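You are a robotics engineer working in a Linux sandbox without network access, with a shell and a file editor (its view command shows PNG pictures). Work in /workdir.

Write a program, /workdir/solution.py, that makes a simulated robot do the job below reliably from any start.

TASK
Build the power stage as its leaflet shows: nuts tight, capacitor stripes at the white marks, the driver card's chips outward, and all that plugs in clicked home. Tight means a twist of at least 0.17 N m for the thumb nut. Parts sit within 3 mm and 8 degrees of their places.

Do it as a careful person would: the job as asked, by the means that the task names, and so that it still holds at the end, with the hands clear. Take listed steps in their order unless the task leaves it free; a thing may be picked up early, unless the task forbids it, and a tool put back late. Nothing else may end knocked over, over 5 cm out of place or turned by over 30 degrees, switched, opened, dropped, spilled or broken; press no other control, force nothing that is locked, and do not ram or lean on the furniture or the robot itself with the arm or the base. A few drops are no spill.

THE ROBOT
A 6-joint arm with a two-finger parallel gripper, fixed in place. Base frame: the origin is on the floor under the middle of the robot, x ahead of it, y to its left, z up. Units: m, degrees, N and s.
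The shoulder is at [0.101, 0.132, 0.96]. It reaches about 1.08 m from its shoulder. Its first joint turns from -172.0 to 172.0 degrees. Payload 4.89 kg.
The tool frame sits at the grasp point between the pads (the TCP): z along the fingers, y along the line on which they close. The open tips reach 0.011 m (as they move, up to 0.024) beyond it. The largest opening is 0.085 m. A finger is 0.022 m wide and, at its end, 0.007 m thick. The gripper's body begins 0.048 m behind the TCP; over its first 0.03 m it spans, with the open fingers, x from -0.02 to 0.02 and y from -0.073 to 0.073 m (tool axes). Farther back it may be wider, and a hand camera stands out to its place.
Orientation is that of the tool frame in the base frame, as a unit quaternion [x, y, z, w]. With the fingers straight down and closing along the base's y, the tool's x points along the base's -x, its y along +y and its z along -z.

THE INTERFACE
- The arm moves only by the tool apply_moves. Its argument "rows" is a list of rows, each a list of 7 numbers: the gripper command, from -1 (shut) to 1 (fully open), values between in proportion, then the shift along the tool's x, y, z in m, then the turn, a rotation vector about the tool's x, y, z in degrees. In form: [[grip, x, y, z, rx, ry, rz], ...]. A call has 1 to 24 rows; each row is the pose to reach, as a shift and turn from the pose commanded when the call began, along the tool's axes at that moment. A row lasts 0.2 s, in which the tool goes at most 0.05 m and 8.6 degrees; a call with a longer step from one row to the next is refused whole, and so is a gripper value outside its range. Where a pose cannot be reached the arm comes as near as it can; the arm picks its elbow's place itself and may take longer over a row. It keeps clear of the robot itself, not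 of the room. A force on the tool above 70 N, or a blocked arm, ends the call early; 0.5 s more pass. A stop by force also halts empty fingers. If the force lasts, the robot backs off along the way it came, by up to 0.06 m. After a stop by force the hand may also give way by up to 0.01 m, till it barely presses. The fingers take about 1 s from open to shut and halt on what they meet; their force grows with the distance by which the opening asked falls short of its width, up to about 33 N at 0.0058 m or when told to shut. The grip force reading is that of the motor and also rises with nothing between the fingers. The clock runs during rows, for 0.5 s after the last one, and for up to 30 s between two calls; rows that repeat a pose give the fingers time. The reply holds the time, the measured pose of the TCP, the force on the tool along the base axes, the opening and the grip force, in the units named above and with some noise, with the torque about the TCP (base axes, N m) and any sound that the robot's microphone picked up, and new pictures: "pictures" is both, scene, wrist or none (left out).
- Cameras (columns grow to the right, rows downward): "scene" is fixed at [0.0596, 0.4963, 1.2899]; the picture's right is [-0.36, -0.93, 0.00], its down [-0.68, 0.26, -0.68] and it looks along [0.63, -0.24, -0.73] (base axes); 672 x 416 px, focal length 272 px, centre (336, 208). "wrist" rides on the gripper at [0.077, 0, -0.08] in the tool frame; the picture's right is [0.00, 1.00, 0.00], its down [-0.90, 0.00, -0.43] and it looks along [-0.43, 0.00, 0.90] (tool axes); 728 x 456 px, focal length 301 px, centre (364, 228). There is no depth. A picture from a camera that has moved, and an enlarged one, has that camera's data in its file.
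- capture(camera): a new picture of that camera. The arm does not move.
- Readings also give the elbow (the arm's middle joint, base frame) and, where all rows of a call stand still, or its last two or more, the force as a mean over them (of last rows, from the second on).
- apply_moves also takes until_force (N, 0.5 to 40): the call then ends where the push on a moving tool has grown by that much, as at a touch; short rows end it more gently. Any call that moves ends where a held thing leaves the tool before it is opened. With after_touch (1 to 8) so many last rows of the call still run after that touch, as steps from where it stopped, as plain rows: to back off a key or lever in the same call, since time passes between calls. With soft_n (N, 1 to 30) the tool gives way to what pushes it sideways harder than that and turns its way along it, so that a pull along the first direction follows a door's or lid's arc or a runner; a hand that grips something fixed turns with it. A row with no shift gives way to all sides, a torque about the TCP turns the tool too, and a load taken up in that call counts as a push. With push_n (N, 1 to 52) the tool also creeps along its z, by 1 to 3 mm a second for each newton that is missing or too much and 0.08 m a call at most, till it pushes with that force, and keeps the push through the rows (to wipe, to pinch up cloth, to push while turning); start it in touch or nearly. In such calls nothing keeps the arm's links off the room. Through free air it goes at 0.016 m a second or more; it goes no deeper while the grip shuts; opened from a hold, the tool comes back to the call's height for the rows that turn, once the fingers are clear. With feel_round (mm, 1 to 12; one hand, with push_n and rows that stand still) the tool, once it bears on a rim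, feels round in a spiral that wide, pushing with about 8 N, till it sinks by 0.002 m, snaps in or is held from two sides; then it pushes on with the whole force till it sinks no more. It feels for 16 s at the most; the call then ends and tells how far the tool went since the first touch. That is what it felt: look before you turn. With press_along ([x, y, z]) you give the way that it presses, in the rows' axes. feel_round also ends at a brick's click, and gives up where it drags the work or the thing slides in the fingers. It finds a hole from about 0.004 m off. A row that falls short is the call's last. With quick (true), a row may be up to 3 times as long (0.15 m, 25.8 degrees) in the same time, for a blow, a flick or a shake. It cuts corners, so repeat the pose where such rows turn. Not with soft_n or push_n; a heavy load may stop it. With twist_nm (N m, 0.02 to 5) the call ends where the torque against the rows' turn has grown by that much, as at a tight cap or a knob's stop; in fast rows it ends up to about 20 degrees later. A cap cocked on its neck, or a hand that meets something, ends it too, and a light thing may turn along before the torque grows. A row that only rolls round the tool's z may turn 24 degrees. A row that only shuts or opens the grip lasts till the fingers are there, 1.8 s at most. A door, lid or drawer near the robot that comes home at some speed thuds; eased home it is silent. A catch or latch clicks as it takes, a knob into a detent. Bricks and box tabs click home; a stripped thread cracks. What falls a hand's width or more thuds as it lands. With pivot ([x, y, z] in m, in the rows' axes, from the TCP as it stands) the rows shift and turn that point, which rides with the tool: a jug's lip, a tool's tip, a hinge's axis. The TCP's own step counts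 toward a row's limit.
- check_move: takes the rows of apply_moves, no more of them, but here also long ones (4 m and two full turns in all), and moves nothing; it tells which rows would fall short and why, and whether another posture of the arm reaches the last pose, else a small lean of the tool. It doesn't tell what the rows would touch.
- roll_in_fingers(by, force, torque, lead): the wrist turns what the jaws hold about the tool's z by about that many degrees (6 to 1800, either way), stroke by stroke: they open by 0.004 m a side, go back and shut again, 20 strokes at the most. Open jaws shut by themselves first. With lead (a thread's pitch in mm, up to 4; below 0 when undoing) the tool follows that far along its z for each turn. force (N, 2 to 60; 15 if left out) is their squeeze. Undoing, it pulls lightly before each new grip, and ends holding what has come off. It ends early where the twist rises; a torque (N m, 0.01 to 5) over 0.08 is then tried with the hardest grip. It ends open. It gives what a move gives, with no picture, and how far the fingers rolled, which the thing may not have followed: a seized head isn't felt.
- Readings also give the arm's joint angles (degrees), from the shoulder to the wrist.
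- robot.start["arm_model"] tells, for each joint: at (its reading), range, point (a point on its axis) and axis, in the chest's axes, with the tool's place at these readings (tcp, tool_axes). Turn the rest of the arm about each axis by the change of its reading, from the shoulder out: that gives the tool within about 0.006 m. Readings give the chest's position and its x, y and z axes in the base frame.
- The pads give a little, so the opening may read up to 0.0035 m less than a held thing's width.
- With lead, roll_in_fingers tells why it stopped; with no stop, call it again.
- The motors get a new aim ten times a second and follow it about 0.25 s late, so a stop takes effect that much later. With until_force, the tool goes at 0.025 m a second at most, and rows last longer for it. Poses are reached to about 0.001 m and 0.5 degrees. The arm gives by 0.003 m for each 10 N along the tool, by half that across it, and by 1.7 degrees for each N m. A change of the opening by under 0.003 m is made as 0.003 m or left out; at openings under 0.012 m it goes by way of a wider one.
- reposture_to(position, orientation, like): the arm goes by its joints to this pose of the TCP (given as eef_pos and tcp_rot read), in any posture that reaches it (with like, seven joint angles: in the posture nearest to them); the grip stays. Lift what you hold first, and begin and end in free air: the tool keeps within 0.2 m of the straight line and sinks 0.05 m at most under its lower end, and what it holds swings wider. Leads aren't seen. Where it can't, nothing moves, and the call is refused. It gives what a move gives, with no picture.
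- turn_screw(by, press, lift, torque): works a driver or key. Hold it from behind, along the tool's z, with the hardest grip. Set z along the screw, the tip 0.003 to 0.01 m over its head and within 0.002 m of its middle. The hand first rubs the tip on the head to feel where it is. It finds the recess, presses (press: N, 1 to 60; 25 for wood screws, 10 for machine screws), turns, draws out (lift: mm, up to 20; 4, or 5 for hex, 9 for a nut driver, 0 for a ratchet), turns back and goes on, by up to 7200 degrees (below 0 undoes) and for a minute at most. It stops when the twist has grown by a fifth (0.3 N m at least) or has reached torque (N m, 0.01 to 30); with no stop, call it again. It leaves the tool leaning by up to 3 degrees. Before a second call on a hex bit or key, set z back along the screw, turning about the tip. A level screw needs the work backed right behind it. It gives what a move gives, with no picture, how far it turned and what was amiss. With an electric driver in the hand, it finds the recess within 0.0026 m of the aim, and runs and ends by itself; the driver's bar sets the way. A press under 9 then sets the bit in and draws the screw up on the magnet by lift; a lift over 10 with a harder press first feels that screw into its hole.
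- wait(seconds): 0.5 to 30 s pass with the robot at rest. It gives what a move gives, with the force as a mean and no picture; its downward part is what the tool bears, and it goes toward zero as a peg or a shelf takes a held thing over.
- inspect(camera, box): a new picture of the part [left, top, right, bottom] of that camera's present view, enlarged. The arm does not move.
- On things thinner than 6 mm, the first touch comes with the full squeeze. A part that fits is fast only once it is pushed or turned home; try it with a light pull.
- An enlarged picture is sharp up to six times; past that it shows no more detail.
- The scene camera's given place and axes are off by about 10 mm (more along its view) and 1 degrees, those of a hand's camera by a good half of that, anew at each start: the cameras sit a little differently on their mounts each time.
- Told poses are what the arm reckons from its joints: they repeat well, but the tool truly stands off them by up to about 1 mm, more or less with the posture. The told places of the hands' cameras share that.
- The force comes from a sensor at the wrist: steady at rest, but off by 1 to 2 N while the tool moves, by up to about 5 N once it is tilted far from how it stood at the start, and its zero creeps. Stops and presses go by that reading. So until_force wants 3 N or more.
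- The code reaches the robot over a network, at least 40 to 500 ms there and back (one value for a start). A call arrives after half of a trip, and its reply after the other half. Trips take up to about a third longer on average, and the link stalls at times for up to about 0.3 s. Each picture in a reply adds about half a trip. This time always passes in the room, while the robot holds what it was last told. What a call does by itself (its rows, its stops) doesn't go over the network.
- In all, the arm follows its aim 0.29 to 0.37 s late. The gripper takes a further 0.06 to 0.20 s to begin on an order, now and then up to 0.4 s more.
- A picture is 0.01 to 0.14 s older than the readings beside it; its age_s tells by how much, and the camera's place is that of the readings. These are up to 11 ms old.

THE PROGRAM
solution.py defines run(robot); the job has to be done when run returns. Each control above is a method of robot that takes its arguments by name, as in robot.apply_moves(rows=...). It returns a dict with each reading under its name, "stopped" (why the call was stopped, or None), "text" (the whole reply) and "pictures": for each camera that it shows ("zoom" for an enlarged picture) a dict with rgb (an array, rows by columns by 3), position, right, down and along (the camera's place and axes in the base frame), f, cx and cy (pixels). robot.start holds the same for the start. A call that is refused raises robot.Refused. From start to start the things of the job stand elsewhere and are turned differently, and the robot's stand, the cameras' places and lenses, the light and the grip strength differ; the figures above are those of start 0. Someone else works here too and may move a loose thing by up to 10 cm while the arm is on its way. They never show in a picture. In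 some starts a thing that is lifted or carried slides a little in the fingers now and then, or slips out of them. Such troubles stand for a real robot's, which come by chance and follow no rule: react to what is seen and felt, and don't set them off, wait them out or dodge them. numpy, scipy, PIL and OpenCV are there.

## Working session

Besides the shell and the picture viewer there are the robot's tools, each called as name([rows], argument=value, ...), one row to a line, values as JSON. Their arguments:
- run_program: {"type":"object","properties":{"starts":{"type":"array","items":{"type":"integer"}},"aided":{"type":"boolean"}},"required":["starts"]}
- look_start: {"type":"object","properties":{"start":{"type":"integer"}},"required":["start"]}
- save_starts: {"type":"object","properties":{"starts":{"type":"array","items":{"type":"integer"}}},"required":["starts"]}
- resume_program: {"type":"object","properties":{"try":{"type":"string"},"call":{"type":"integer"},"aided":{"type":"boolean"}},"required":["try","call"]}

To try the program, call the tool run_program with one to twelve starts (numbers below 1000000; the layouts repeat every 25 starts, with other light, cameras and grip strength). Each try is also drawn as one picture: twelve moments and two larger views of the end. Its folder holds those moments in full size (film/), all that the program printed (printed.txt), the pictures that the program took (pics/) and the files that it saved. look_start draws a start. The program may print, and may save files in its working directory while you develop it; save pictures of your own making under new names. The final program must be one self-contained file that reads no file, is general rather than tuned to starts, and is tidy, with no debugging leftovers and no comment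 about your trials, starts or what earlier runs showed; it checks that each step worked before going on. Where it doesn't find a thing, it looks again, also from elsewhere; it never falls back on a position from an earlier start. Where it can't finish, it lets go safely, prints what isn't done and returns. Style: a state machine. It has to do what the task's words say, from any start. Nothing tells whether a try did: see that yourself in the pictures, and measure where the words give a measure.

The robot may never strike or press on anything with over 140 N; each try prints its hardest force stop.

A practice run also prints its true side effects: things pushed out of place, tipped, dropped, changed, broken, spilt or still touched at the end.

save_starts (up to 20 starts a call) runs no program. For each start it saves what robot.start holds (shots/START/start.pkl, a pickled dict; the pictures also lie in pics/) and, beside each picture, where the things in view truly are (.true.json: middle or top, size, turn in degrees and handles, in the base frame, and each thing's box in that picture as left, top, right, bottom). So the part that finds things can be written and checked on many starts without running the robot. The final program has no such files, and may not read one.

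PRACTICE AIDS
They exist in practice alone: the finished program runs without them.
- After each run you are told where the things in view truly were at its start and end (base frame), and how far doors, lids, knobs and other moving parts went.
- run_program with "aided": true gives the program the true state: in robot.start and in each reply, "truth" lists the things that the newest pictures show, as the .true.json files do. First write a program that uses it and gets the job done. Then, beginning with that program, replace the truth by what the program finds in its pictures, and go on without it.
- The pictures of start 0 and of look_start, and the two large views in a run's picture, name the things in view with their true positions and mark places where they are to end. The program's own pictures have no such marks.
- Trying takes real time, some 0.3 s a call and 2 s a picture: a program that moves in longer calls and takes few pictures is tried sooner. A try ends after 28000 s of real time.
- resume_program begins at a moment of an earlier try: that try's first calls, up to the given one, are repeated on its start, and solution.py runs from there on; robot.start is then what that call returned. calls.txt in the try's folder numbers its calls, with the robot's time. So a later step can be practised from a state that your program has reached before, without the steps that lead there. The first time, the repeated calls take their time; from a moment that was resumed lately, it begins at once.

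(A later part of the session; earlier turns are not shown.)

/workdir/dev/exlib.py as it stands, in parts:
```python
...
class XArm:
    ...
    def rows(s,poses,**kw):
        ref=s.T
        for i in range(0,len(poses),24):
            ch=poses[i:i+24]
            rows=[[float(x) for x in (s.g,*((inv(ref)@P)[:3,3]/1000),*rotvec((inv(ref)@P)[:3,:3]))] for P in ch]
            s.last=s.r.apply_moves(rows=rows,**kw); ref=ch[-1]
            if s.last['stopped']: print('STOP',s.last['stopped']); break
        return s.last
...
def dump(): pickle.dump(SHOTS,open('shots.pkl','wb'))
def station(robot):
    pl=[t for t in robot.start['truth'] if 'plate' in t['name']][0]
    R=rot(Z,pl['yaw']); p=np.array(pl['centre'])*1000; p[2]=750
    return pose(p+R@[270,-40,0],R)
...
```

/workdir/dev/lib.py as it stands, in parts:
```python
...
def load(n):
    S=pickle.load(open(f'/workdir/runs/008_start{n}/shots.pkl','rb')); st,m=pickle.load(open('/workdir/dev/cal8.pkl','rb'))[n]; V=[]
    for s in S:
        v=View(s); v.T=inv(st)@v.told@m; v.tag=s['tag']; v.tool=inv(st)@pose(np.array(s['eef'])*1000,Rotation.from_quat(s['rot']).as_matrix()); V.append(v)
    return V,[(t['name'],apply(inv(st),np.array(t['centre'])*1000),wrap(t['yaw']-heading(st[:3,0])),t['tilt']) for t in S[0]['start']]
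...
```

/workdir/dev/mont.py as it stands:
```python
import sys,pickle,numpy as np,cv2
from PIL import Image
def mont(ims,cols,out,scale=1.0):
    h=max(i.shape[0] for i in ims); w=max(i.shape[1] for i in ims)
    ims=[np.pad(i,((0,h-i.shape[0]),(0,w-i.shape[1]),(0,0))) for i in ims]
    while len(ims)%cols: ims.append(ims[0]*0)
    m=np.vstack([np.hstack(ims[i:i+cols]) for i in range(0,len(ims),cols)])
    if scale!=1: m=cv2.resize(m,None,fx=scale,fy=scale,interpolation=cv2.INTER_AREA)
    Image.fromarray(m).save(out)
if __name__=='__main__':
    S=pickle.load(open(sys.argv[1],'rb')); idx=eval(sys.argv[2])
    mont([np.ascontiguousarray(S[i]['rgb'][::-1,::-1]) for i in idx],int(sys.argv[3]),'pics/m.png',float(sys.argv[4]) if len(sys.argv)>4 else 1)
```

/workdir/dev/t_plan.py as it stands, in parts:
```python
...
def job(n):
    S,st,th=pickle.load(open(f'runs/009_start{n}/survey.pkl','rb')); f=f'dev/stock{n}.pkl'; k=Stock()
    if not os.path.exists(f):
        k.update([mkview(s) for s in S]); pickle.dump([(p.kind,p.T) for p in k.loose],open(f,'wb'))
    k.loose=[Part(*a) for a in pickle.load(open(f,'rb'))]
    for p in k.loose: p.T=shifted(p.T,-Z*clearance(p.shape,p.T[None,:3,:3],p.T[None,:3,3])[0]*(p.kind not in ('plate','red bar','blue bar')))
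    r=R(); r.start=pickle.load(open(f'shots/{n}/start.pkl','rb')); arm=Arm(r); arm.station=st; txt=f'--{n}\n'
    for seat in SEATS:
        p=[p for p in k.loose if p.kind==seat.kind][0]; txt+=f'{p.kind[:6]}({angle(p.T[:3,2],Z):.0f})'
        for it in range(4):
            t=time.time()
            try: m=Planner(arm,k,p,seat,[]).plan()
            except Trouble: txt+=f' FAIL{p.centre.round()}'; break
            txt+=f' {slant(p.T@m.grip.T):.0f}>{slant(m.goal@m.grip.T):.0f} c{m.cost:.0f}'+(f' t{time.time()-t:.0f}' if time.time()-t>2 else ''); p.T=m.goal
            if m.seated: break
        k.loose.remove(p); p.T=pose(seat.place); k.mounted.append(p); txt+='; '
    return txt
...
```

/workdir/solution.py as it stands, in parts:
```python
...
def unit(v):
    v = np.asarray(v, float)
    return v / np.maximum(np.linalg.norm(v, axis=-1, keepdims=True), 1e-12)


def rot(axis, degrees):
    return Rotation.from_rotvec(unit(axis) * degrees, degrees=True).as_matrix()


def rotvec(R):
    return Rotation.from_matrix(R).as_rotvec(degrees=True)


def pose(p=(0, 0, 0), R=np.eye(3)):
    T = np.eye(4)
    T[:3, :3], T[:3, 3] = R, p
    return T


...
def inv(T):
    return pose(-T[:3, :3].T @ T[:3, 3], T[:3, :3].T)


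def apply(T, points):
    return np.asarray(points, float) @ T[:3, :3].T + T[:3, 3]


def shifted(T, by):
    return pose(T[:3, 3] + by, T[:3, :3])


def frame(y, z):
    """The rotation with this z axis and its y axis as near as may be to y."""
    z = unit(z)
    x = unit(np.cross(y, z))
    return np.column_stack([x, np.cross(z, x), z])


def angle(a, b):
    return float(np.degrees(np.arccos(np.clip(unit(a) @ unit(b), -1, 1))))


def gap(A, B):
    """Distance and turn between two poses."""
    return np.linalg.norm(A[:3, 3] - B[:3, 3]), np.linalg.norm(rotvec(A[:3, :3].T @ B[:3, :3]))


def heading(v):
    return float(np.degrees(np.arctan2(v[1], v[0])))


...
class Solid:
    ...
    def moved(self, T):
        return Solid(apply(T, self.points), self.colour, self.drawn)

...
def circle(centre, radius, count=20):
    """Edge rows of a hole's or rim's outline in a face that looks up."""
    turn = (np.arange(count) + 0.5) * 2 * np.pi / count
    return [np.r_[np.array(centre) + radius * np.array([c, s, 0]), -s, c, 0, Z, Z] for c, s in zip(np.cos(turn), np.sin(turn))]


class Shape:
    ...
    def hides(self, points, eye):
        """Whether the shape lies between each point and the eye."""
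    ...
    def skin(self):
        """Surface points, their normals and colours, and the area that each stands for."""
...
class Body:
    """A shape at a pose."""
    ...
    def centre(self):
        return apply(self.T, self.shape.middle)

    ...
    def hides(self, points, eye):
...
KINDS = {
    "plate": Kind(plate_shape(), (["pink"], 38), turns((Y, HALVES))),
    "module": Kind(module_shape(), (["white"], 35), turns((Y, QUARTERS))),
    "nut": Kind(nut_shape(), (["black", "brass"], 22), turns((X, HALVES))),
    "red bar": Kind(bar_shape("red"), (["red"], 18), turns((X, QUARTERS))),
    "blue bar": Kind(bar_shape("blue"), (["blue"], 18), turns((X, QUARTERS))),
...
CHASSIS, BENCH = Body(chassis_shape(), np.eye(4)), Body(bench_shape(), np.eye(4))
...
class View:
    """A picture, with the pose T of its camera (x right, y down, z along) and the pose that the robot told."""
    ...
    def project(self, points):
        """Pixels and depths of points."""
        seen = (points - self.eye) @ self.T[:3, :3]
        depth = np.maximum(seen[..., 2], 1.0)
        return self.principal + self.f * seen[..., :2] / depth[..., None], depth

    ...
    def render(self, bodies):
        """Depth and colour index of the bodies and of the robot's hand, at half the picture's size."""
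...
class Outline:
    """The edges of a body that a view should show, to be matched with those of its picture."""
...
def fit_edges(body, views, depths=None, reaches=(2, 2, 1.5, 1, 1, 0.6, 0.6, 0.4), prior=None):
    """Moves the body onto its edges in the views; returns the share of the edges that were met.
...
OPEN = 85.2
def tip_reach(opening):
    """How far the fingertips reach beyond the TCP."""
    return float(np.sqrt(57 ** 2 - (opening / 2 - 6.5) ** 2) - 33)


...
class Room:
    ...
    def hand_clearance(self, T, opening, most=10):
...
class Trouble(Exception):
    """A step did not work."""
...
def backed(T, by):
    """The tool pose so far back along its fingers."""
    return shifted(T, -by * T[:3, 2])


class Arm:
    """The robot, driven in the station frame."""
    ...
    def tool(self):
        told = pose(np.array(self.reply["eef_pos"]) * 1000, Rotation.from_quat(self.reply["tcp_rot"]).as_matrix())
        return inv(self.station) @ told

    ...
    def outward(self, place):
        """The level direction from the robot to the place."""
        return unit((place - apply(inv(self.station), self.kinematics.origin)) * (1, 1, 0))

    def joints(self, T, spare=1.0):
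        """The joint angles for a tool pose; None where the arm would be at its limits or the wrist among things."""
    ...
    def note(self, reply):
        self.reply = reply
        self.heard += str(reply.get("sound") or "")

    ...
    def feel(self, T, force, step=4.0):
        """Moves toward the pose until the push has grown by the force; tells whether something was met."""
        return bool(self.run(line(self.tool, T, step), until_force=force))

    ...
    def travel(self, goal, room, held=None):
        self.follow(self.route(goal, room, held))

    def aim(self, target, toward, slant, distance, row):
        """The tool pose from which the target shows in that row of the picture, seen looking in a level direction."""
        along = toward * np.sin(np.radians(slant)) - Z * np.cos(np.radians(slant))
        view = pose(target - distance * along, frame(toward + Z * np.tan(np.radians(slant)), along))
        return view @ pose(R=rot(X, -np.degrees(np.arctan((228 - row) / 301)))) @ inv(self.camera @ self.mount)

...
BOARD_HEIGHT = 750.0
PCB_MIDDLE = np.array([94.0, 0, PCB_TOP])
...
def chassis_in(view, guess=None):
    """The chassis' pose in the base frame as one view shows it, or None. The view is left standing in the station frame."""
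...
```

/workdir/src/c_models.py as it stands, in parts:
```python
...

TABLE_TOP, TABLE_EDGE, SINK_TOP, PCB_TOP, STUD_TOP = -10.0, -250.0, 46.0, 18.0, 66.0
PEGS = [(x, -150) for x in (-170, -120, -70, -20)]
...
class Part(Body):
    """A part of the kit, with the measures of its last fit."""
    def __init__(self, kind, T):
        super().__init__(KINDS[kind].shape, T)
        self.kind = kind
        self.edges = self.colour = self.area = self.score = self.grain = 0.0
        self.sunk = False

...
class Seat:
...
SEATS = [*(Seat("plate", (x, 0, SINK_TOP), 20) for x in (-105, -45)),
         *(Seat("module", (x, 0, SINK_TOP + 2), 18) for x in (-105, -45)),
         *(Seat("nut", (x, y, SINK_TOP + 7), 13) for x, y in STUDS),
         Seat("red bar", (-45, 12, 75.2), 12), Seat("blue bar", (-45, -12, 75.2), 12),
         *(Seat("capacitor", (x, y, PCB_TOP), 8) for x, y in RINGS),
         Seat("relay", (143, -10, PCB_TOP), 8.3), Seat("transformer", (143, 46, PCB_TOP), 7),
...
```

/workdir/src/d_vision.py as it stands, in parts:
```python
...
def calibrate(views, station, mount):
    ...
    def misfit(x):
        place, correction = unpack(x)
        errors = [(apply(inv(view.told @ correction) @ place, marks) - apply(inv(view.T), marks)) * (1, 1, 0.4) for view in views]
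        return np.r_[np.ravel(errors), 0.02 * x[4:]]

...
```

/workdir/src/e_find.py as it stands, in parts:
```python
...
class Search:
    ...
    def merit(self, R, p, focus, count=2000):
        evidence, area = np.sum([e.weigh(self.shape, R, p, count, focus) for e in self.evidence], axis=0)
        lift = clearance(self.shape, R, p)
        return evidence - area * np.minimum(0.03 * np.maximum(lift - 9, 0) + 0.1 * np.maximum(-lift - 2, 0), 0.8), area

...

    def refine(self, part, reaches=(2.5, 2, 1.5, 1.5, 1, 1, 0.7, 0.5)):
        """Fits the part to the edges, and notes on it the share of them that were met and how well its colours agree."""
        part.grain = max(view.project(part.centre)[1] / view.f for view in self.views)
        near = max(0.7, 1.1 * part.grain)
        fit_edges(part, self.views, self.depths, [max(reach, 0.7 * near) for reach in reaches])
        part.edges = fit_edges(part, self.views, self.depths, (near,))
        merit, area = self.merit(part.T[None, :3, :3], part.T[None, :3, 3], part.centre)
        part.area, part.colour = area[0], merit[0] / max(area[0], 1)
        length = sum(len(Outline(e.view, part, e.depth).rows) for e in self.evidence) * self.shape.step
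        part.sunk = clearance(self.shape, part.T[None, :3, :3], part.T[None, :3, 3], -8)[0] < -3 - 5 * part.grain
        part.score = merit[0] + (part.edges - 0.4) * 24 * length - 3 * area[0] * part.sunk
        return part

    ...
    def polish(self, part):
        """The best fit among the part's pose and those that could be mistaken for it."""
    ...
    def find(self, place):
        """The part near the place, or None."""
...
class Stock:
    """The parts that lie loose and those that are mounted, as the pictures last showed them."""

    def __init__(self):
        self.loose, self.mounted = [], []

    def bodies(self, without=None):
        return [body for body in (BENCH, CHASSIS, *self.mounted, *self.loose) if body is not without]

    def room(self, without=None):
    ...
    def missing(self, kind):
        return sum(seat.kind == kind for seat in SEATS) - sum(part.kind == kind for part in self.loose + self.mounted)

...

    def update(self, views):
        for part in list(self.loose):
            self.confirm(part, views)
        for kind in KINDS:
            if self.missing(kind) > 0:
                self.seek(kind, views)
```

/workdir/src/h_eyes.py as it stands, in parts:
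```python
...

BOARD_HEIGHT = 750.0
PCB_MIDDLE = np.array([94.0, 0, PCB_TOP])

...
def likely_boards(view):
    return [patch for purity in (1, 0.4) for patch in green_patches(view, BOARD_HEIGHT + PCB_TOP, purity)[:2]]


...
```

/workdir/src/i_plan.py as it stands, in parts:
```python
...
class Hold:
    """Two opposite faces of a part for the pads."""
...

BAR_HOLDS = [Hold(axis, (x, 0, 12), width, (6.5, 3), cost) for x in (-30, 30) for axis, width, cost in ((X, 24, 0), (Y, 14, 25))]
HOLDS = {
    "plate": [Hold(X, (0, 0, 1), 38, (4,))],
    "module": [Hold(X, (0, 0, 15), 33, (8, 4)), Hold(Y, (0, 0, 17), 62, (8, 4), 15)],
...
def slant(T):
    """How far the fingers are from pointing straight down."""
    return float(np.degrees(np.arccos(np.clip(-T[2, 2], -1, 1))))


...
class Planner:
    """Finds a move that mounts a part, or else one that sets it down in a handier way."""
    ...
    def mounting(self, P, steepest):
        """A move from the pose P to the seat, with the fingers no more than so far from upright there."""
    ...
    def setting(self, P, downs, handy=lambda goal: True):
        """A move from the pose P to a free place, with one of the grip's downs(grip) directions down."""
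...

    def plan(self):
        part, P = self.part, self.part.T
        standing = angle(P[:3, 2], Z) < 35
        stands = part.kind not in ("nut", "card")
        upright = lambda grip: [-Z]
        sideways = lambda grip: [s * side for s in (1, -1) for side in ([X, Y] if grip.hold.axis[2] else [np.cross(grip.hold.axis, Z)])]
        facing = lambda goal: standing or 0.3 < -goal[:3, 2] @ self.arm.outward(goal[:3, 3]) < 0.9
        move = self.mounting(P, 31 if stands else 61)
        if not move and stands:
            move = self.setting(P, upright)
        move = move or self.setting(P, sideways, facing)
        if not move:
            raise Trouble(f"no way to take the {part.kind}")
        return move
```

```bash
cd /workdir; python3 - <<'EOF'
s=open('/workdir/src/i_plan.py').read()
s=s.replace('''BAR_HOLDS = [Hold(axis, (x, 0, 12), width, (6.5, 3), cost) for x in (-30, 30) for axis, width, cost in ((X, 24, 0), (Y, 14, 25))]
''','''BAR_HOLDS = [hold for x in (-30, 30) for hold in (Hold(X, (x, 0, 12), 24, (6.5, 3)), Hold(X, (x, 0, 16), 24, (2, 0, -2), 12),
                                                  Hold(Y, (x, 0, 12), 14, (6.5, 3), 25))]
''')
s=s.replace('''[Hold(X, (0, 0, 1), 38, (4,))],''','''[Hold(X, (0, y, 1), 38, (4,), abs(y)) for y in (0, -12, 12, -24, 24)],''')
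a=s.index('    def plan(self):')
s=s[:a]+'''    def plan(self):
        """The move to make, or None. Without a seat, the part is only to be put out of the way."""
        kind, P = self.part.kind, self.part.T
        leaning = angle(P[:3, 2], Z) > 35
        stands = kind not in ("nut", "card")
        upright = lambda grip: [-Z]
        sideways = lambda grip: [s * side for s in (1, -1) for side in ([X, Y] if grip.hold.axis[2] else [np.cross(grip.hold.axis, Z)])]
        facing = lambda goal: 0.3 < -goal[:3, 2] @ self.arm.outward(goal[:3, 3]) < 0.9
        move = None
        if self.seat and not (stands and leaning):
            move = self.mounting(P, 31 if stands else 61)
        if stands:
            move = move or self.setting(P, upright)
        return move or self.setting(P, sideways, facing)
'''
open('/workdir/src/i_plan.py','w').write(s)
EOF
sed -i 's/            try: m=Planner(arm,k,p,seat,\[\]).plan()/            m=Planner(arm,k,p,seat,[]).plan()/; s/            except Trouble: txt/            if not m: txt/' dev/t_plan.py; python3 dev/t_plan.py 2,6,9,18,8,11 | tr ';' '\n' | grep -E "^--|red|blue|transf|FAIL|plate" | tr '\n' ';'
cat > src/j_job.py <<'EOF'


# ---------------------------------------------------------------- the job

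class State(Enum):
    FIND_BENCH = auto()
    CALIBRATE = auto()
    SURVEY = auto()
    CHOOSE = auto()
    LOCATE = auto()
    GRASP = auto()
    SET_DOWN = auto()
    INSERT = auto()
    TIGHTEN = auto()
    CHECK = auto()
    RECOVER = auto()
    INSPECT = auto()
    FINISH = auto()


def springs(R, shift, turn):
    """The stiffness that holds a fit to its prior, from the spreads expected along and about the axes R."""
    axes = np.kron(np.eye(2), R)
    return axes @ np.diag(1 / np.square([*shift, *turn])) @ axes.T


class Job:
    """The state machine. Each state is the method of its name, and returns the next state."""

    def __init__(self, robot):
        self.robot, self.arm, self.stock = robot, Arm(robot), Stock()
        self.seats = [Seat(seat.kind, seat.place, seat.lead) for seat in SEATS]
        self.seat = self.part = self.move = self.held = None
        self.failed, self.views, self.troubles = [], [], 0

    def run(self, state=State.FIND_BENCH):
        while state:
            state = self.step(state)

    def step(self, state):
        try:
            return getattr(self, state.name.lower())()
        except (Trouble, self.robot.Refused) as trouble:
            print(f"{state.name}: {trouble}")
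            self.troubles += 1
            return None if state is State.FINISH else State.RECOVER if self.troubles < 4 else State.FINISH

    # ------------------------------------------------------------ looking

    def look_from(self, T, zoom, row):
        self.arm.asked = OPEN
        self.arm.travel(T, self.stock.room())
        return self.arm.picture(zoom, row)

    def find_bench(self):
        arm = self.arm
        hints = [heading(middle - PCB_MIDDLE[0] * rot(Z, heading(middle) - 90)[:, 0])
                 for middle, _ in likely_boards(View(self.robot.start["pictures"]["scene"]))[:1]]
        for turn in hints + [45, -45, 0, 80, -80, 115, -115]:
            arm.station = pose(rot(Z, turn) @ (780, 0, BOARD_HEIGHT), rot(Z, turn - 90))
            for target, distance in (((40, 0, 0), 450), ((0, 0, 0), 560)):
                view = self.look_from(arm.aim(np.array(target), Y, 17, distance, 150), 1.7, 150)
                found = chassis_in(view)
                if found is not None:
                    arm.station, self.views = pose(found[:3, 3], rot(Z, heading(found[:3, 0]))), [view]
                    return State.CALIBRATE
        print("The chassis was not found.")
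        return State.FINISH

    def calibrate(self):
        arm, misfit = self.arm, np.inf
        for k, (turn, lean) in enumerate(((75, 25), (0, 50), (-75, 25), (0, 10), (40, 40), (-40, 40), (0, 30))):
            view = self.look_from(arm.aim(np.array([10, 0, 20.0]), rot(Z, turn) @ Y, lean, 330, 150), 1.7, 150)
            if chassis_in(view, view.told @ inv(view.T)) is not None:
                self.views.append(view)
                arm.station, arm.mount, misfit = calibrate(self.views, arm.station, arm.mount)
            if len(self.views) >= 5 and misfit < 0.7:
                return State.SURVEY
        raise Trouble("the views of the chassis do not agree")

    def survey(self):
        arm, views = self.arm, []
        for x in (-440, -220, 0, 220, 440):
            target = np.array([x, -75, 0.0])
            views.append(self.look_from(arm.aim(target, unit(2 * Y + arm.outward(target)), 15, 520, 150), 1.7, 150))
        self.stock.update(views)
        return State.CHOOSE

    def close_views(self, body):
        """Two near views of a body, from sides about a right angle apart."""
        arm, room, target = self.arm, self.stock.room(), body.centre
        points = apply(body.T, body.shape.skin[0][:40])
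        others = [other for other in self.stock.bodies(body) if other is not BENCH]
        options = []
        for turn in range(-135, 136, 15):
            for lean, distance in ((32, 240), (42, 240), (20, 260), (32, 300)):
                T = arm.aim(target, rot(Z, turn) @ arm.outward(target), lean, distance, 190)
                if arm.joints(T) is not None and room.hand_clearance(T, OPEN, 22) >= 22:
                    eye = (T @ arm.camera)[:3, 3]
                    hidden = np.any([other.hides(points, eye) for other in others], axis=0).mean()
                    options.append((60 * hidden + 0.3 * abs(lean - 32) + 0.1 * (distance - 240) + (turn / 45) ** 2, turn, T))
        if not options:
            raise Trouble("no place to look from")
        pairs = [(a[0] + b[0] + 0.4 * abs(b[1] - a[1] - 90), a[2], b[2]) for a in options for b in options]
        poses = min(pairs, key=lambda pair: pair[0])[1:]
        return [self.look_from(T, 2.5, 190) for T in sorted(poses, key=lambda T: gap(T, arm.tool)[1])]

    # ------------------------------------------------------------ taking a part

    def choose(self):
        self.seat = next((seat for seat in self.seats if seat.part is None), None)
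        if self.seat is None:
            return State.INSPECT
        parts = [part for part in self.stock.loose if part.kind == self.seat.kind]
        if not parts:
            raise Trouble(f"no loose {self.seat.kind} is in sight")
        self.part = min(parts, key=self.effort) if len(parts) > 1 else parts[0]
        return State.LOCATE

    def effort(self, part):
        move = Planner(self.arm, self.stock, part, self.seat, self.failed).plan()
        return move.cost + 30 * (not move.seated) if move else 1e3

    def locate(self):
        stock, old = self.stock, self.part
        views = self.close_views(old)
        stock.loose.remove(old)
        search = stock.search(old.kind, views)
        fits = [search.polish(search.refine(Part(old.kind, old.T), (4, 3, 3, 2, 1.5, 1, 1, 0.7, 0.5))), search.find(old.centre)]
        self.part = max((part for part in fits if part and part.plain), key=lambda part: part.score, default=None)
        stock.loose += [self.part] if self.part else []
        stock.update(views, self.part)
        if self.part is None:
            print(f"The {old.kind} is not where it was.")
            return State.CHOOSE if stock.missing(old.kind) <= 0 else State.SURVEY
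        self.move = Planner(self.arm, stock, self.part, self.seat if self.part.kind == self.seat.kind else None, self.failed).plan()
        if not self.move:
            raise Trouble(f"no way to take the {old.kind}")
        return State.GRASP

    def grasp(self):
        arm, part, grip = self.arm, self.part, self.move.grip
        arm.travel(backed(part.T @ grip.T, Planner.APPROACH), self.stock.room())
        view = arm.picture(2, 250)
        seen = Part(part.kind, part.T)
        search = self.stock.search(part.kind, [view], part)
        fit_edges(seen, [view], search.depths, prior=(part.T, springs(np.eye(3), (1, 1, 0.2), (0.1, 0.1, 0.2))))
        fitted = seen.T
        if not search.refine(seen, ()).plain or np.linalg.norm(seen.centre - part.centre) > 3.5:
            print(f"The {part.kind} has moved.")
            return State.LOCATE
        part.T = fitted
        T = part.T @ grip.T
        arm.grip(self.move.opening)
        self.failed.append(T)
        if arm.feel(backed(T, 6), 7, 8) or arm.feel(T, 7):
            raise Trouble(f"the fingers met something beside the {part.kind}")
        arm.grip(0)
        if not -4.5 < arm.opening - grip.hold.width < 2.5:
            raise Trouble(f"the fingers did not close on the {part.kind}")
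        self.failed.pop()
        self.stock.loose.remove(part)
        self.held = Part(part.kind, inv(arm.tool) @ part.T)
        self.held.T[1, 3] = inv(grip.T)[1, 3]
        arm.move(shifted(arm.tool, 22 * Z), 6)
        return State.INSERT if self.move.seated else State.SET_DOWN

    # ------------------------------------------------------------ putting it in place

    def sight(self, slack, chassis):
        """Fits the part in the fingers anew; returns the shift at which the chassis is seen."""
        arm, held = self.arm, self.held
        view = arm.picture(*((1.5, 290) if held.shape.radius > 50 else (2, 290)))
        part = Part(held.kind, arm.tool @ held.T)
        depth = view.render([])[0]
        prior = part.T, springs(arm.tool[:3, :3], (slack, 0.7, slack), (0.7, 2 * slack, 0.7))
        reaches = (4, 4, 3, 2, 2, 1.5) * (slack > 1) + (1.5, 1, 1, 0.7, 0.5, 0.5, 0.4, 0.3)
        part.edges = fit_edges(part, [view], [depth], reaches, prior)
        self.held = Part(held.kind, inv(arm.tool) @ part.T)
        if not chassis:
            return np.zeros(3)
        frame_ = Body(CHASSIS.shape, np.eye(4))
        depth = view.render([part, *self.stock.mounted])[0]
        fit_edges(frame_, [view], [depth], (1.5, 1.5, 1, 1, 0.7, 0.5, 0.5, 0.4), (np.eye(4), springs(np.eye(3), (1, 1, 0.3), (0.02, 0.02, 0.05))))
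        return apply(frame_.T, self.seat.place) - self.seat.place

    def tool_for(self, goal):
        """The tool pose that brings the held part to the goal."""
        if self.held.kind == "nut":
            planned = goal @ self.move.grip.T
            axis = planned[:3, :3] @ self.held.T[:3, 2]
            R = rot(np.cross(axis, goal[:3, 2]) + 1e-9 * X, angle(axis, goal[:3, 2])) @ planned[:3, :3]
            return pose(goal[:3, 3] - R @ self.held.T[:3, 3], R)
        return goal @ inv(self.held.T)

    def let_go(self):
        arm = self.arm
        arm.grip(min(self.move.grip.hold.width + Planner.RELEASE, OPEN))
        self.held = None
        arm.move(backed(arm.tool, Planner.APPROACH), 8)

    def set_down(self):
        arm, goal, kind = self.arm, self.move.goal, self.held.kind
        arm.travel(self.tool_for(shifted(goal, 18 * Z)), self.stock.room(), self.held)
        self.sight(3, False)
        arm.move(self.tool_for(shifted(goal, 6 * Z)), 6)
        if not arm.feel(self.tool_for(shifted(goal, -6 * Z)), 4, 1.5):
            raise Trouble(f"the {kind} did not meet the board")
        self.part = Part(kind, arm.tool @ self.held.T)
        self.stock.loose.append(self.part)
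        self.let_go()
        return State.LOCATE if kind == self.seat.kind else State.CHOOSE

    def height(self):
        """How far the held part is above its place."""
        return (self.arm.tool @ self.held.T)[2, 3] - self.move.goal[2, 3]

    def insert(self):
        arm, seat, goal = self.arm, self.seat, self.move.goal
        arm.travel(self.tool_for(shifted(goal, (seat.lead + 16) * Z)), self.stock.room(), self.held)
        offset = self.sight(3, True)
        arm.settle(self.tool_for(shifted(goal, offset + (seat.lead + 3) * Z)), 1)
        offset = self.sight(1, True)
        goal = shifted(goal, offset)
        arm.settle(self.tool_for(shifted(goal, (seat.lead + 2) * Z)))
        stop = 3.8 if seat.kind == "plate" else -3
        arm.feel(shifted(arm.tool, (stop - self.height()) * Z), 6, 1.5)
        if seat.kind == "nut":
            self.let_go()
            return State.TIGHTEN
        if self.height() > 5:
            raise Trouble(f"the {seat.kind} does not go in")
        if seat.kind != "plate":
            arm.feel(shifted(arm.tool, -14 * Z), 28, 1.5)
        self.let_go()
        return State.CHECK

    def tighten(self):
        arm = self.arm
        top = np.array(self.seat.place) + 41 * Z
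        T = pose(top + (tip_reach(24) - 7) * Z, frame(X, -Z))
        T = min((T, T @ pose(R=rot(Z, 180))), key=lambda T: T[:3, 0] @ arm.outward(top))
        arm.asked = 36
        arm.travel(shifted(T, 40 * Z), self.stock.room())
        arm.picture(2, 250)
        arm.feel(shifted(T, 6 * Z), 7)
        for _ in range(3):
            arm.note(self.robot.roll_in_fingers(by=720, force=20, torque=0.24, lead=1.0))
        arm.move(shifted(arm.tool, 40 * Z), 10)
        return State.CHECK

    def check(self):
        part = Part(self.seat.kind, pose(self.seat.place))
        self.seat.part = part
        self.stock.mounted.append(part)
        self.troubles = 0
        return State.CHOOSE

    def recover(self):
        return State.FINISH

    def inspect(self):
        return State.FINISH

    def finish(self):
        return None


def run(robot):
    Job(robot).run()
EOF
python3 - <<'EOF'
s=open('/workdir/src/e_find.py').read()
s=s.replace('''    def update(self, views):
        for part in list(self.loose):
''','''    def update(self, views, fresh=None):
        for part in [part for part in self.loose if part is not fresh]:
''')
open('/workdir/src/e_find.py','w').write(s)
EOF
cat > dev/hook.py <<'EOF'


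# ======== development hooks
import pickle, time, os, builtins, traceback
np.set_printoptions(suppress=True, linewidth=200, precision=2)
_log = open('log.txt', 'w', buffering=1)
def log(*a): builtins.print(*a, file=_log)
def print(*a):
    log('!!', *a); builtins.print(*a)
class Proxy:
    def __init__(s, r): s.r, s.start, s.Refused, s.n, s.arm = r, r.start, r.Refused, 0, None
    def __getattr__(s, name):
        def call(**k):
            s.n += 1
            out = getattr(s.r, name)(**k)
            if name not in ('inspect', 'capture') and s.arm is not None:
                opts = {a: b for a, b in k.items() if a != 'rows'}
                extra = {a: b for a, b in out.items() if a not in ('stopped','text','t','eef_pos','tcp_rot','contact_force','mean force','wrist_torque','grip_width','gripper_force','joint angles','elbow','pictures','chest position','chest axes','truth')}
                p = apply(inv(s.arm.station), np.array(out['eef_pos']) * 1000)
                if opts or out['stopped'] or extra or np.linalg.norm(out['contact_force']) > 6:
                    log(f"   #{s.n} {name} {opts} p{p} F{s.arm.station[:3,:3].T @ out['contact_force']} w{out['grip_width']*1000:.1f} {out['stopped'] or ''} {extra or ''}")
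                if name == 'roll_in_fingers' and VERBOSE: log(out['text'])
            return out
        return call
def _over(v, bs, name, depth=None):
    im = v.rgb.copy()
    for b in bs:
        for p in v.project(apply(b.T, Outline(v, b, depth).rows[:, :3]))[0]:
            cv2.circle(im, (int(p[0] * 16), int(p[1] * 16)), 10, (255, 0, 255), -1, cv2.LINE_AA, 4)
    cv2.imwrite(name, np.ascontiguousarray(im[::-1, ::-1, ::-1]))
def _pp(T): return f"{T[:3,3]} r{rotvec(T[:3,:3])}"
_picture = Arm.picture
def picture(s, *a, **k):
    v = _picture(s, *a, **k); s.last = v; v.n = s.robot.n
    with open('views.pkl', 'ab') as f: pickle.dump(dict(n=v.n, f=v.f, pr=v.principal, T=v.T, tool=s.tool, w=s.opening), f)
    return v
Arm.picture = picture
_sight = Job.sight
def sight(s, *a):
    before = s.held.T.copy(); o = _sight(s, *a); d = s.held.T @ inv(before)
    log(f"   sight #{s.arm.last.n} moved {apply(s.held.T, s.held.shape.middle) - apply(before, s.held.shape.middle)} r{rotvec(d[:3,:3])} e{s.held.edges:.2f} chassis {o}")
    _over(s.arm.last, [Body(s.held.shape, s.arm.tool @ s.held.T)] + ([Body(CHASSIS.shape, pose(o))] if s.move.seated else []), f'o{s.arm.last.n:04d}.jpg')
    return o
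Job.sight = sight
_letgo = Job.let_go
def let_go(s, *a):
    if s.held is not None: log('   let go at', _pp(s.arm.tool @ s.held.T))
    return _letgo(s, *a)
Job.let_go = let_go
_settle = Arm.settle
def settle(s, T, *a):
    n = s.robot.n; _settle(s, T, *a); log(f'   settle x{s.robot.n - n} err {s.tool[:3,3] - T[:3,3]} {gap(s.tool, T)[1]:.2f}')
Arm.settle = settle
def _dump(j, state):
    d = {k: v for k, v in j.__dict__.items() if k not in ('robot', 'arm')}; d['views'] = []
    a = {k: v for k, v in j.arm.__dict__.items() if k not in ('robot', 'reply', 'last')}
    shapes = {id(k.shape): n for n, k in KINDS.items()}
    class P(pickle.Pickler):
        def persistent_id(s, o):
            if isinstance(o, Shape): return ('shape', shapes[id(o)])
            if isinstance(o, type) and globals().get(o.__name__) is o and o.__module__ == __name__: return ('class', o.__name__)
    with open(f'ck{j.robot.n:04d}.pkl', 'wb') as f: P(f).dump((state.name, d, a, j.robot.n, j.robot.start['arm_model']))
def _load(data):
    import io
    class U(pickle.Unpickler):
        def persistent_load(s, p): return KINDS[p[1]].shape if p[0] == 'shape' else globals()[p[1]]
    return U(io.BytesIO(data)).load()
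_step = Job.step
def step(s, state):
    if state.name not in ('FIND_BENCH', 'CALIBRATE'):
        try: _dump(s, state)
        except Exception as e: log('dump failed', e)
    log(f"#{s.robot.n} t{s.arm.reply.get('t', 0):.0f} {state.name} {s.seat.kind if s.seat else ''}")
    if STOP and s.seat and eval(STOP): return None
    nxt = _step(s, state)
    if state.name == 'CALIBRATE': log('   station', s.arm.station.tolist(), 'mount', _pp(s.arm.mount))
    if state.name == 'SURVEY': log('   ', '; '.join(f'{p.kind} {p.centre.round()} {angle(p.T[:3,2],Z):.0f}' for p in s.stock.loose), [k for k in KINDS if s.stock.missing(k)])
    if state.name == 'LOCATE' and s.part and s.move:
        p, m = s.part, s.move
        log(f'   {p.kind} {p.centre} tilt {angle(p.T[:3,2],Z):.1f} e{p.edges:.2f} c{p.colour:.2f} -> w{m.grip.hold.width} o{m.opening:.0f} {slant(p.T@m.grip.T):.0f}>{slant(m.goal@m.grip.T):.0f} cost {m.cost:.0f} goal {m.goal[:3,3]}')
    if state.name == 'GRASP' and s.held: log(f'   w{s.arm.opening} held {_pp(s.held.T @ s.move.grip.T)} at {s.part.centre}')
    return nxt
Job.step = step
def run(robot):
    r = Proxy(robot); state = State.FIND_BENCH
    if RESUME:
        import base64
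        name, d, a, r.n, model = _load(base64.b64decode(RESUME))
        j = Job.__new__(Job); j.__dict__.update(d); j.robot = r; j.arm = Arm.__new__(Arm); j.arm.__dict__.update(a); j.arm.robot = r; j.arm.reply = robot.start
        r.start = dict(robot.start, arm_model=model); state = State[name]
        if PATCH: exec(PATCH, globals(), dict(j=j))
    else: j = Job(r)
    r.arm = j.arm
    try: j.run(state)
    except Exception: print(traceback.format_exc())
EOF
cat > mk.py <<'EOF'
"""mk.py [final] [ck=runs/x/ck0123.pkl] [stop=expr] [patch=code] [extra=file]"""
import sys,glob,base64
a=dict(x.split('=',1) if '=' in x else (x,1) for x in sys.argv[1:])
s=''.join(open(f).read() for f in sorted(glob.glob('/workdir/src/*.py')))
if 'final' not in a:
    s+=f"\nRESUME={base64.b64encode(open(a['ck'],'rb').read()) if 'ck' in a else None!r}\nSTOP={a.get('stop')!r}\nPATCH={a.get('patch')!r}\nVERBOSE={'v' in a}\n"+open('/workdir/dev/hook.py').read()
    if 'extra' in a: s+='\n'+open(a['extra']).read()
compile(s,'solution.py','exec'); open('/workdir/solution.py','w').write(s)
EOF
sed -i 's/        self.held = Part(held.kind, inv(arm.tool) @ part.T)/        self.held = Part(held.kind, inv(arm.tool) @ part.T)\n        self.held.edges = part.edges/' src/j_job.py
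python3 mk.py v "stop=s.seats[4].part"
```

```text
--2;plate(0) 0>0 c11; plate(2) 2>0 c12; red ba(92) 42>50 c71 0>0 c3; blue b(2) 2>0 c4; transf(93) 33>60 c38 0>0 c0;--6;plate(1) 1>0 c11; plate(1) 1>0 c11; red ba(2) 2>0 c4; blue b(104) 46>60 c98 0>0 c3; transf(92) 32>60 c38 0>0 c0;--9;plate(1) 1>0 c11; plate(2) 2>0 c12; red ba(1) 1>0 c3; blue b(92) 32>60 c76 0>0 c3; transf(91) 21>70 c41 0>0 c0;--18;plate(1) 1>0 c11; plate(1) 1>0 c11; red ba(116) FAIL[ 116. -141.   12.]; blue b(2) 2>0 c3; transf(93) 33>60 c39 0>0 c0;--8;plate(1) 1>0 c11; plate(1) 1>0 c23; red ba(2) 2>0 c4; blue b(1) 1>0 c4; transf(91) 31>60 c40 0>0 c0;--11;plate(1) 1>0 c11; plate(1) 1>0 c36; red ba(1) 1>0 c3; blue b(2) 2>0 c4; transf(95) 25>70 c43 0>0 c0;
```

run_program(starts=[0])

```text
start 0: the program ran to its end; ended at 61 s after 26 calls; force stops 0; side effects: none; picture: runs/011_start0/film.png
truly, at the start (base frame, m): pink insulator plate middle [0.507, 0.762, 0.759], turned -45.0 degrees; white switching module middle [0.404, 0.652, 0.769], turned -41.0 degrees; pink insulator plate middle [0.454, 0.815, 0.759], turned -45.0 degrees; white switching module middle [0.295, 0.697, 0.769], turned -146.0 degrees; small square fan middle [0.348, 0.786, 0.78], turned -37.0 degrees; thumb nut middle [0.411, 0.526, 0.76], turned -86.0 degrees; thumb nut middle [0.479, 0.521, 0.77], turned -45.0 degrees; thumb nut middle [0.514, 0.486, 0.77], turned -45.0 degrees; thumb nut middle [0.569, 0.464, 0.76], turned -121.0 degrees; red bus bar middle [0.663, 0.373, 0.766], turned -45.0 degrees; blue bus bar middle [0.631, 0.341, 0.766], turned -45.0 degrees; striped capacitor middle [0.769, 0.286, 0.768], turned -153.0 degrees; striped capacitor middle [0.765, 0.176, 0.767],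 turned -60.0 degrees; striped capacitor middle [0.933, 0.233, 0.768], turned 131.0 degrees; main transformer middle [0.909, 0.114, 0.762], turned -132.0 degrees; orange start relay middle [0.882, 0.179, 0.761], turned 39.0 degrees
truly, at the end (base frame, m): pink insulator plate middle [0.507, 0.762, 0.759], turned -45.0 degrees; white switching module middle [0.404, 0.652, 0.769], turned -41.0 degrees; pink insulator plate middle [0.454, 0.815, 0.759], turned -45.0 degrees; white switching module middle [0.295, 0.697, 0.769], turned -146.0 degrees; small square fan middle [0.348, 0.786, 0.78], turned -37.0 degrees; thumb nut middle [0.411, 0.526, 0.76], turned -86.0 degrees; thumb nut middle [0.479, 0.521, 0.77], turned -45.0 degrees; thumb nut middle [0.514, 0.486, 0.77], turned -45.0 degrees; thumb nut middle [0.569, 0.464, 0.76], turned -121.0 degrees; red bus bar middle [0.663, 0.373, 0.766], turned -45.0 degrees; blue bus bar middle [0.631, 0.341, 0.766], turned -45.0 degrees; orange t-shirt middle [0.6, 1.035, 0.784], its own corners (two of the hem, then the upper outer ends) [[0.54, 0.964, 0.743], [0.595, 1.056, 0.742], [0.635, 0.887, 0.752], [0.51, 1.029, 0.741]], the middle of its top edge [0.701, 1.091, 0.744], 12% lying open; power chassis middle [0.67, 0.542, 0.793], turned -45.0 degrees; folded orange t-shirt middle [0.218, 1.007, 0.749], turned -46.0 degrees; folded orange t-shirt middle [0.208, 1.008, 0.769], turned -44.0 degrees; long kitting board middle [0.645, 0.518, 0.751], turned -45.0 degrees
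Traceback (most recent call last):
  File "solution.py", line 1776, in run
    try: j.run(state)
         ~~~~~^^^^^^^
  File "solution.py", line 1444, in run
    state = self.step(state)
  File "solution.py", line 1757, in step
    nxt = _step(s, state)
  File "solution.py", line 1448, in step
    return getattr(self, state.name.lower())()
           ~~~~~~~~~~~~~~~~~~~~~~~~~~~~~~~~~^^
  File "solution.py", line 1555, in grasp
    if not search.refine(seen, ()).plain or np.linalg.norm(seen.centre - part.centre) > 3.5:
           ~~~~~~~~~~~~~^^^^^^^^^^
  File "solution.py", line 817, in refine
    fit_edges(part, self.views, self.depths, [max(reach, 0.7 * near) for reach in reaches])
    ~~~~~~~~~^^^^^^^^^^^^^^^^^^^^^^^^^^^^^^^^^^^^^^^^^^^^^^^^^^^^^^^^^^^^^^^^^^^^^^^^^^^^^^
  File "solution.py", line 616, in fit_edges
    return float(np.mean(weight * (np.abs(offset) < max(0.45, reaches[-1]))))
                         ^^^^^^
UnboundLocalError: cannot access local variable 'weight' where it is not associated with a value
```

```bash
cd /workdir; python3 - <<'EOF'
s=open('/workdir/src/e_find.py').read()
a=s.index('    def refine('); b=s.index('        merit, area = self.merit(part.T[None')
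s=s[:a]+'''    def grain(self, part):
        """The size of a pixel at the part."""
        return max(view.project(part.centre)[1] / view.f for view in self.views)

    def refine(self, part, reaches=(2.5, 2, 1.5, 1.5, 1, 1, 0.7, 0.5)):
        fit_edges(part, self.views, self.depths, np.maximum(reaches, 0.75 * self.grain(part)))
        return self.rate(part)

    def rate(self, part):
        """Notes on the part the share of its edges that are met and how well its colours agree."""
        grain = self.grain(part)
        part.edges = fit_edges(Body(self.shape, part.T), self.views, self.depths, (max(0.7, 1.1 * grain),))
'''+s[b:]
s=s.replace("5 * part.grain","5 * grain")
open('/workdir/src/e_find.py','w').write(s)
s=open('/workdir/src/c_models.py').read()
s=s.replace("self.score = self.grain = 0.0","self.score = 0.0")
open('/workdir/src/c_models.py','w').write(s)
s=open('/workdir/src/j_job.py').read()
s=s.replace('''        fitted = seen.T
        if not search.refine(seen, ()).plain''','''        if not search.rate(seen).plain''').replace("part.T = fitted","part.T = seen.T")
open('/workdir/src/j_job.py','w').write(s)
EOF
cat runs/011_start0/log.txt | cut -c1-600 | head -12; ls runs/011_start0; wc -l solution.py; python3 mk.py v "stop=s.seats[4].part" ck=$(ls runs/011_start0/ck* | tail -1); tail -3 runs/011_start0/calls.txt
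```

```text
#0 t0 FIND_BENCH 
   #1 apply_moves {} p[ 39.38 -47.35 358.1 ] F[ 0.01 -0.64  0.1 ] w85.3  {"joints allow a turn about the tool's z of": [180.0, -160.0]}
#2 t4 CALIBRATE 
   #3 apply_moves {} p[ 55.26 -12.07 260.2 ] F[ 0.49 -0.78 -0.3 ] w85.3  {"joints allow a turn about the tool's z of": [270.0, -70.0]}
   #5 apply_moves {} p[  13.11 -142.67  217.52] F[ 1.65 -1.61  1.2 ] w85.3  {"joints allow a turn about the tool's z of": [190.0, -150.0]}
   #7 apply_moves {} p[-36.06 -15.55 256.13] F[ 0.28 -0.28  0.2 ] w85.3  {"joints allow a turn about the tool's z of": [100.0, -240.0]}
   #9 apply_moves {} p[ 12.65  16.61 260.54] F[-0.14 -0.28 -0.1 ] w85.3  {"joints allow a turn about the tool's z of": [180.0, -160.0]}
   station [[0.7057460343963736, 0.7084649143985837, 0.0, 669.6118407693218], [-0.708464914398584, 0.7057460343963736, 0.0, 541.4769043751751], [0.0, 0.0, 0.9999999999999999, 749.0168171728676], [0.0, 0.0, 0.0, 1.0]] mount [ 3.08  0.96 -1.03] r[-0.57  0.12  0.75]
#10 t19 SURVEY 
   #11 apply_moves {} p[-427.86 -128.38  425.88] F[ 0.35 -0.21  0.2 ] w85.3  {"joints allow a turn about the tool's z of": [160.0, -180.0]}
   #13 apply_moves {} p[-213.61 -129.1   425.58] F[-0.14 -0.57  0.3 ] w85.3  {"joints allow a turn about the tool's z of": [170.0, -170.0]}
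   #15 apply_moves {} p[   1.64 -128.97  425.28] F[-0.14 -0.71 -0.2 ] w85.3  {"joints allow a turn about the tool's z of": [190.0, -160.0]}
calls.txt
ck0010.pkl
ck0020.pkl
ck0024.pkl
film
film.png
log.txt
pics
printed.txt
solution.py
views.pkl
1777 solution.py
24 56.7 s inspect
25 60.7 s apply_moves
26 60.9 s inspect
```

```bash
cd /workdir; sed -i "s/'chest axes','truth')/'chest axes','truth',\"joints allow a turn about the tool's z of\")/" dev/hook.py; python3 mk.py v "stop=s.seats[4].part" ck=runs/011_start0/ck0024.pkl
```

```text
(no output)
```

resume_program(try="011_start0", call=24)

```text
start 0: the program ran to its end; ended at 84 s after 15 calls; force stops 0; side effects: ps chassis is still touched; ps pad1 is still touched; picture: runs/012_start0/film.png
truly, at the start (base frame, m): pink insulator plate middle [0.507, 0.762, 0.759], turned -45.0 degrees; white switching module middle [0.404, 0.652, 0.769], turned -41.0 degrees; pink insulator plate middle [0.454, 0.815, 0.759], turned -45.0 degrees; white switching module middle [0.295, 0.697, 0.769], turned -146.0 degrees; small square fan middle [0.348, 0.786, 0.78], turned -37.0 degrees; thumb nut middle [0.411, 0.526, 0.76], turned -86.0 degrees; thumb nut middle [0.479, 0.521, 0.77], turned -45.0 degrees; thumb nut middle [0.514, 0.486, 0.77], turned -45.0 degrees; thumb nut middle [0.569, 0.464, 0.76], turned -121.0 degrees; red bus bar middle [0.663, 0.373, 0.766], turned -45.0 degrees; blue bus bar middle [0.631, 0.341, 0.766], turned -45.0 degrees; striped capacitor middle [0.769, 0.286, 0.768], turned -153.0 degrees; striped capacitor middle [0.765, 0.176, 0.767], turned -60.0 degrees; striped capacitor middle [0.933, 0.233, 0.768], turned 131.0 degrees; main transformer middle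 [0.909, 0.114, 0.762], turned -132.0 degrees; orange start relay middle [0.882, 0.179, 0.761], turned 39.0 degrees
truly, at the end (base frame, m): pink insulator plate middle [0.507, 0.762, 0.759], turned -45.0 degrees; white switching module middle [0.404, 0.652, 0.769], turned -41.0 degrees; pink insulator plate middle [0.596, 0.616, 0.801], turned -45.0 degrees; white switching module middle [0.295, 0.697, 0.769], turned -147.0 degrees; small square fan middle [0.348, 0.786, 0.78], turned -37.0 degrees; thumb nut middle [0.411, 0.526, 0.76], turned -86.0 degrees; thumb nut middle [0.479, 0.521, 0.77], turned -45.0 degrees; thumb nut middle [0.514, 0.486, 0.77], turned -45.0 degrees; thumb nut middle [0.569, 0.464, 0.76], turned -121.0 degrees; red bus bar middle [0.663, 0.373, 0.766], turned -45.0 degrees; blue bus bar middle [0.631, 0.341, 0.766], turned -45.0 degrees; striped capacitor middle [0.769, 0.286, 0.768], turned -153.0 degrees; striped capacitor middle [0.765, 0.176, 0.767], turned -60.0 degrees; striped capacitor middle [0.933, 0.233, 0.768], turned 131.0 degrees; main transformer middle [0.909, 0.114, 0.762], turned -132.0 degrees; orange start relay middle [0.882, 0.179, 0.761], turned 39.0 degrees
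INSERT: the plate does not go in
```

```bash
cd /workdir/runs/012_start0; cat log.txt; ls; python3 -c "
import sys; sys.path.insert(0,'/workdir/dev')
from mont import *
import glob
mont([np.array(Image.open(f)) for f in sorted(glob.glob('o*.jpg'))],2,'/workdir/pics/m.png')"
```

```text
#24 t57 GRASP plate
   #28 apply_moves {'until_force': 7} p[-344.6    39.65   34.38] F[ 0.   -0.57  0.4 ] w52.4  
   #29 apply_moves {'until_force': 7} p[-344.75   39.65   27.08] F[-0.21 -0.07 -0.2 ] w52.4  
   w38.0 held [ 0.13 -0.14 -0.36] r[-0.4  -0.22 -0.38] at [-344.65   39.53    9.34]
#31 t70 INSERT plate
   sight #33 moved [ 0.54 -0.52 -0.64] r[0.04 0.28 0.42] e0.79 chassis [ 0.17 -0.38  0.12]
   settle x1 err [0.08 0.16 0.95] 0.14
   sight #35 moved [-0.04 -0.04  0.11] r[0.03 0.03 0.07] e0.82 chassis [ 0.14 -0.15  0.14]
   settle x3 err [-0.14 -0.15  0.13] 0.18
   #39 apply_moves {'until_force': 6} p[-105.03    0.3    69.98] F[ 0.07 -1.34  3.9 ] w37.9  
!! INSERT: the plate does not go in
#39 t84 RECOVER plate
#39 t84 FINISH plate
calls.txt
ck0024.pkl
ck0031.pkl
ck0039.pkl
film
film.png
log.txt
o0033.jpg
o0035.jpg
pics
printed.txt
solution.py
views.pkl
```

View /workdir/pics/m.png

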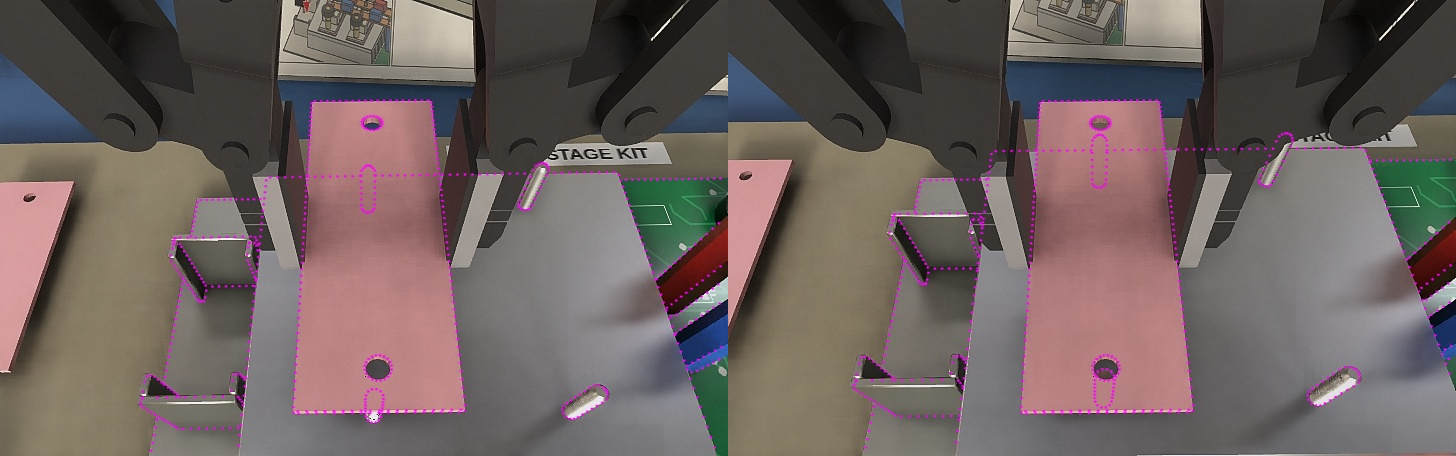

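```bash
cd /workdir; python3 - <<'EOF'
s=open('/workdir/src/j_job.py').read()
s=s.replace("if self.height() > 5:","if self.height() > min(seat.lead - 2.5, 9):")
open('/workdir/src/j_job.py','w').write(s)
s=open('/workdir/src/d_vision.py').read()
s=s.replace("return np.r_[np.ravel(errors), 0.02 * x[4:]]","return np.r_[np.ravel(errors), 0.02 * x[4:], place[2, 3] - BOARD_HEIGHT]")
open('/workdir/src/d_vision.py','w').write(s)
s=open('/workdir/src/h_eyes.py').read()
s=s.replace("BOARD_HEIGHT = 750.0\n","")
open('/workdir/src/h_eyes.py','w').write(s)
s=open('/workdir/src/c_models.py').read()
s=s.replace("TABLE_TOP, TABLE_EDGE,","BOARD_HEIGHT = 750.0\nTABLE_TOP, TABLE_EDGE,")
open('/workdir/src/c_models.py','w').write(s)
EOF
cat > ov.py <<'EOF'
"""ov.py run n1 n2 ... : montage of overlays (o), or pictures (by call number)"""
import sys,glob,os; sys.path.insert(0,'/workdir/dev')
from mont import *
r=glob.glob(f'/workdir/runs/{sys.argv[1]}*')[0]; ims=[]
off=0
ck=sorted(glob.glob(r+'/ck*.pkl'))
for a in sys.argv[2:]:
    if a.startswith('o'): ims.append(np.array(Image.open(f'{r}/o{int(a[1:]):04d}.jpg')))
    elif a.startswith('f'): ims.append(np.array(Image.open(sorted(glob.glob(f'{r}/film/*'))[int(a[1:])]).convert('RGB')))
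    else:
        f=glob.glob(f'{r}/pics/{int(a):03d}_zoom.png') or glob.glob(f'{r}/pics/{int(a):03d}_*.png')
        ims.append(np.ascontiguousarray(np.array(Image.open(f[0]).convert('RGB'))[::-1,::-1]))
mont(ims,2 if len(ims)<=4 else 3,'/workdir/pics/m.png',(0.8 if len(ims)<=4 else 0.6))
EOF
python3 mk.py v "stop=s.seats[4].part" ck=runs/012_start0/ck0031.pkl; ls runs/012_start0/pics
```

```text
030_zoom.json
030_zoom.png
033_zoom.json
033_zoom.png
042_zoom.json
042_zoom.png
044_zoom.json
044_zoom.png
```

resume_program(try="012_start0", call=31)

```text
start 0: the program ran to its end; ended at 423 s after 103 calls; force stops 0; side effects: none; picture: runs/013_start0/film.png
truly, at the start (base frame, m): pink insulator plate middle [0.507, 0.762, 0.759], turned -45.0 degrees; white switching module middle [0.404, 0.652, 0.769], turned -41.0 degrees; pink insulator plate middle [0.454, 0.815, 0.759], turned -45.0 degrees; white switching module middle [0.295, 0.697, 0.769], turned -146.0 degrees; small square fan middle [0.348, 0.786, 0.78], turned -37.0 degrees; thumb nut middle [0.411, 0.526, 0.76], turned -86.0 degrees; thumb nut middle [0.479, 0.521, 0.77], turned -45.0 degrees; thumb nut middle [0.514, 0.486, 0.77], turned -45.0 degrees; thumb nut middle [0.569, 0.464, 0.76], turned -121.0 degrees; red bus bar middle [0.663, 0.373, 0.766], turned -45.0 degrees; blue bus bar middle [0.631, 0.341, 0.766], turned -45.0 degrees; striped capacitor middle [0.769, 0.286, 0.768], turned -153.0 degrees; striped capacitor middle [0.765, 0.176, 0.767], turned -60.0 degrees; striped capacitor middle [0.933, 0.233, 0.768], turned 131.0 degrees; main transformer middle [0.909, 0.114, 0.762], turned -132.0 degrees; orange start relay middle [0.882, 0.179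, 0.761], turned 39.0 degrees
truly, at the end (base frame, m): pink insulator plate middle [0.638, 0.574, 0.797], turned -45.0 degrees; white switching module middle [0.637, 0.575, 0.817], turned -45.0 degrees; pink insulator plate middle [0.595, 0.617, 0.797], turned -45.0 degrees; white switching module middle [0.595, 0.617, 0.817], turned 135.0 degrees; small square fan middle [0.348, 0.786, 0.78], turned -37.0 degrees; thumb nut middle [0.411, 0.526, 0.76], turned -86.0 degrees; thumb nut middle [0.567, 0.588, 0.823], turned -178.0 degrees; thumb nut middle [0.514, 0.486, 0.77], turned -45.0 degrees; thumb nut middle [0.569, 0.464, 0.76], turned -121.0 degrees; red bus bar middle [0.663, 0.373, 0.766], turned -45.0 degrees; blue bus bar middle [0.631, 0.341, 0.766], turned -45.0 degrees; striped capacitor middle [0.769, 0.286, 0.768], turned -153.0 degrees; striped capacitor middle [0.765, 0.176, 0.767], turned -59.0 degrees; striped capacitor middle [0.933, 0.233, 0.768], turned 131.0 degrees; main transformer middle [0.909, 0.114, 0.762], turned -132.0 degrees; orange start relay middle [0.882, 0.179, 0.761], turned 39.0 degrees
```

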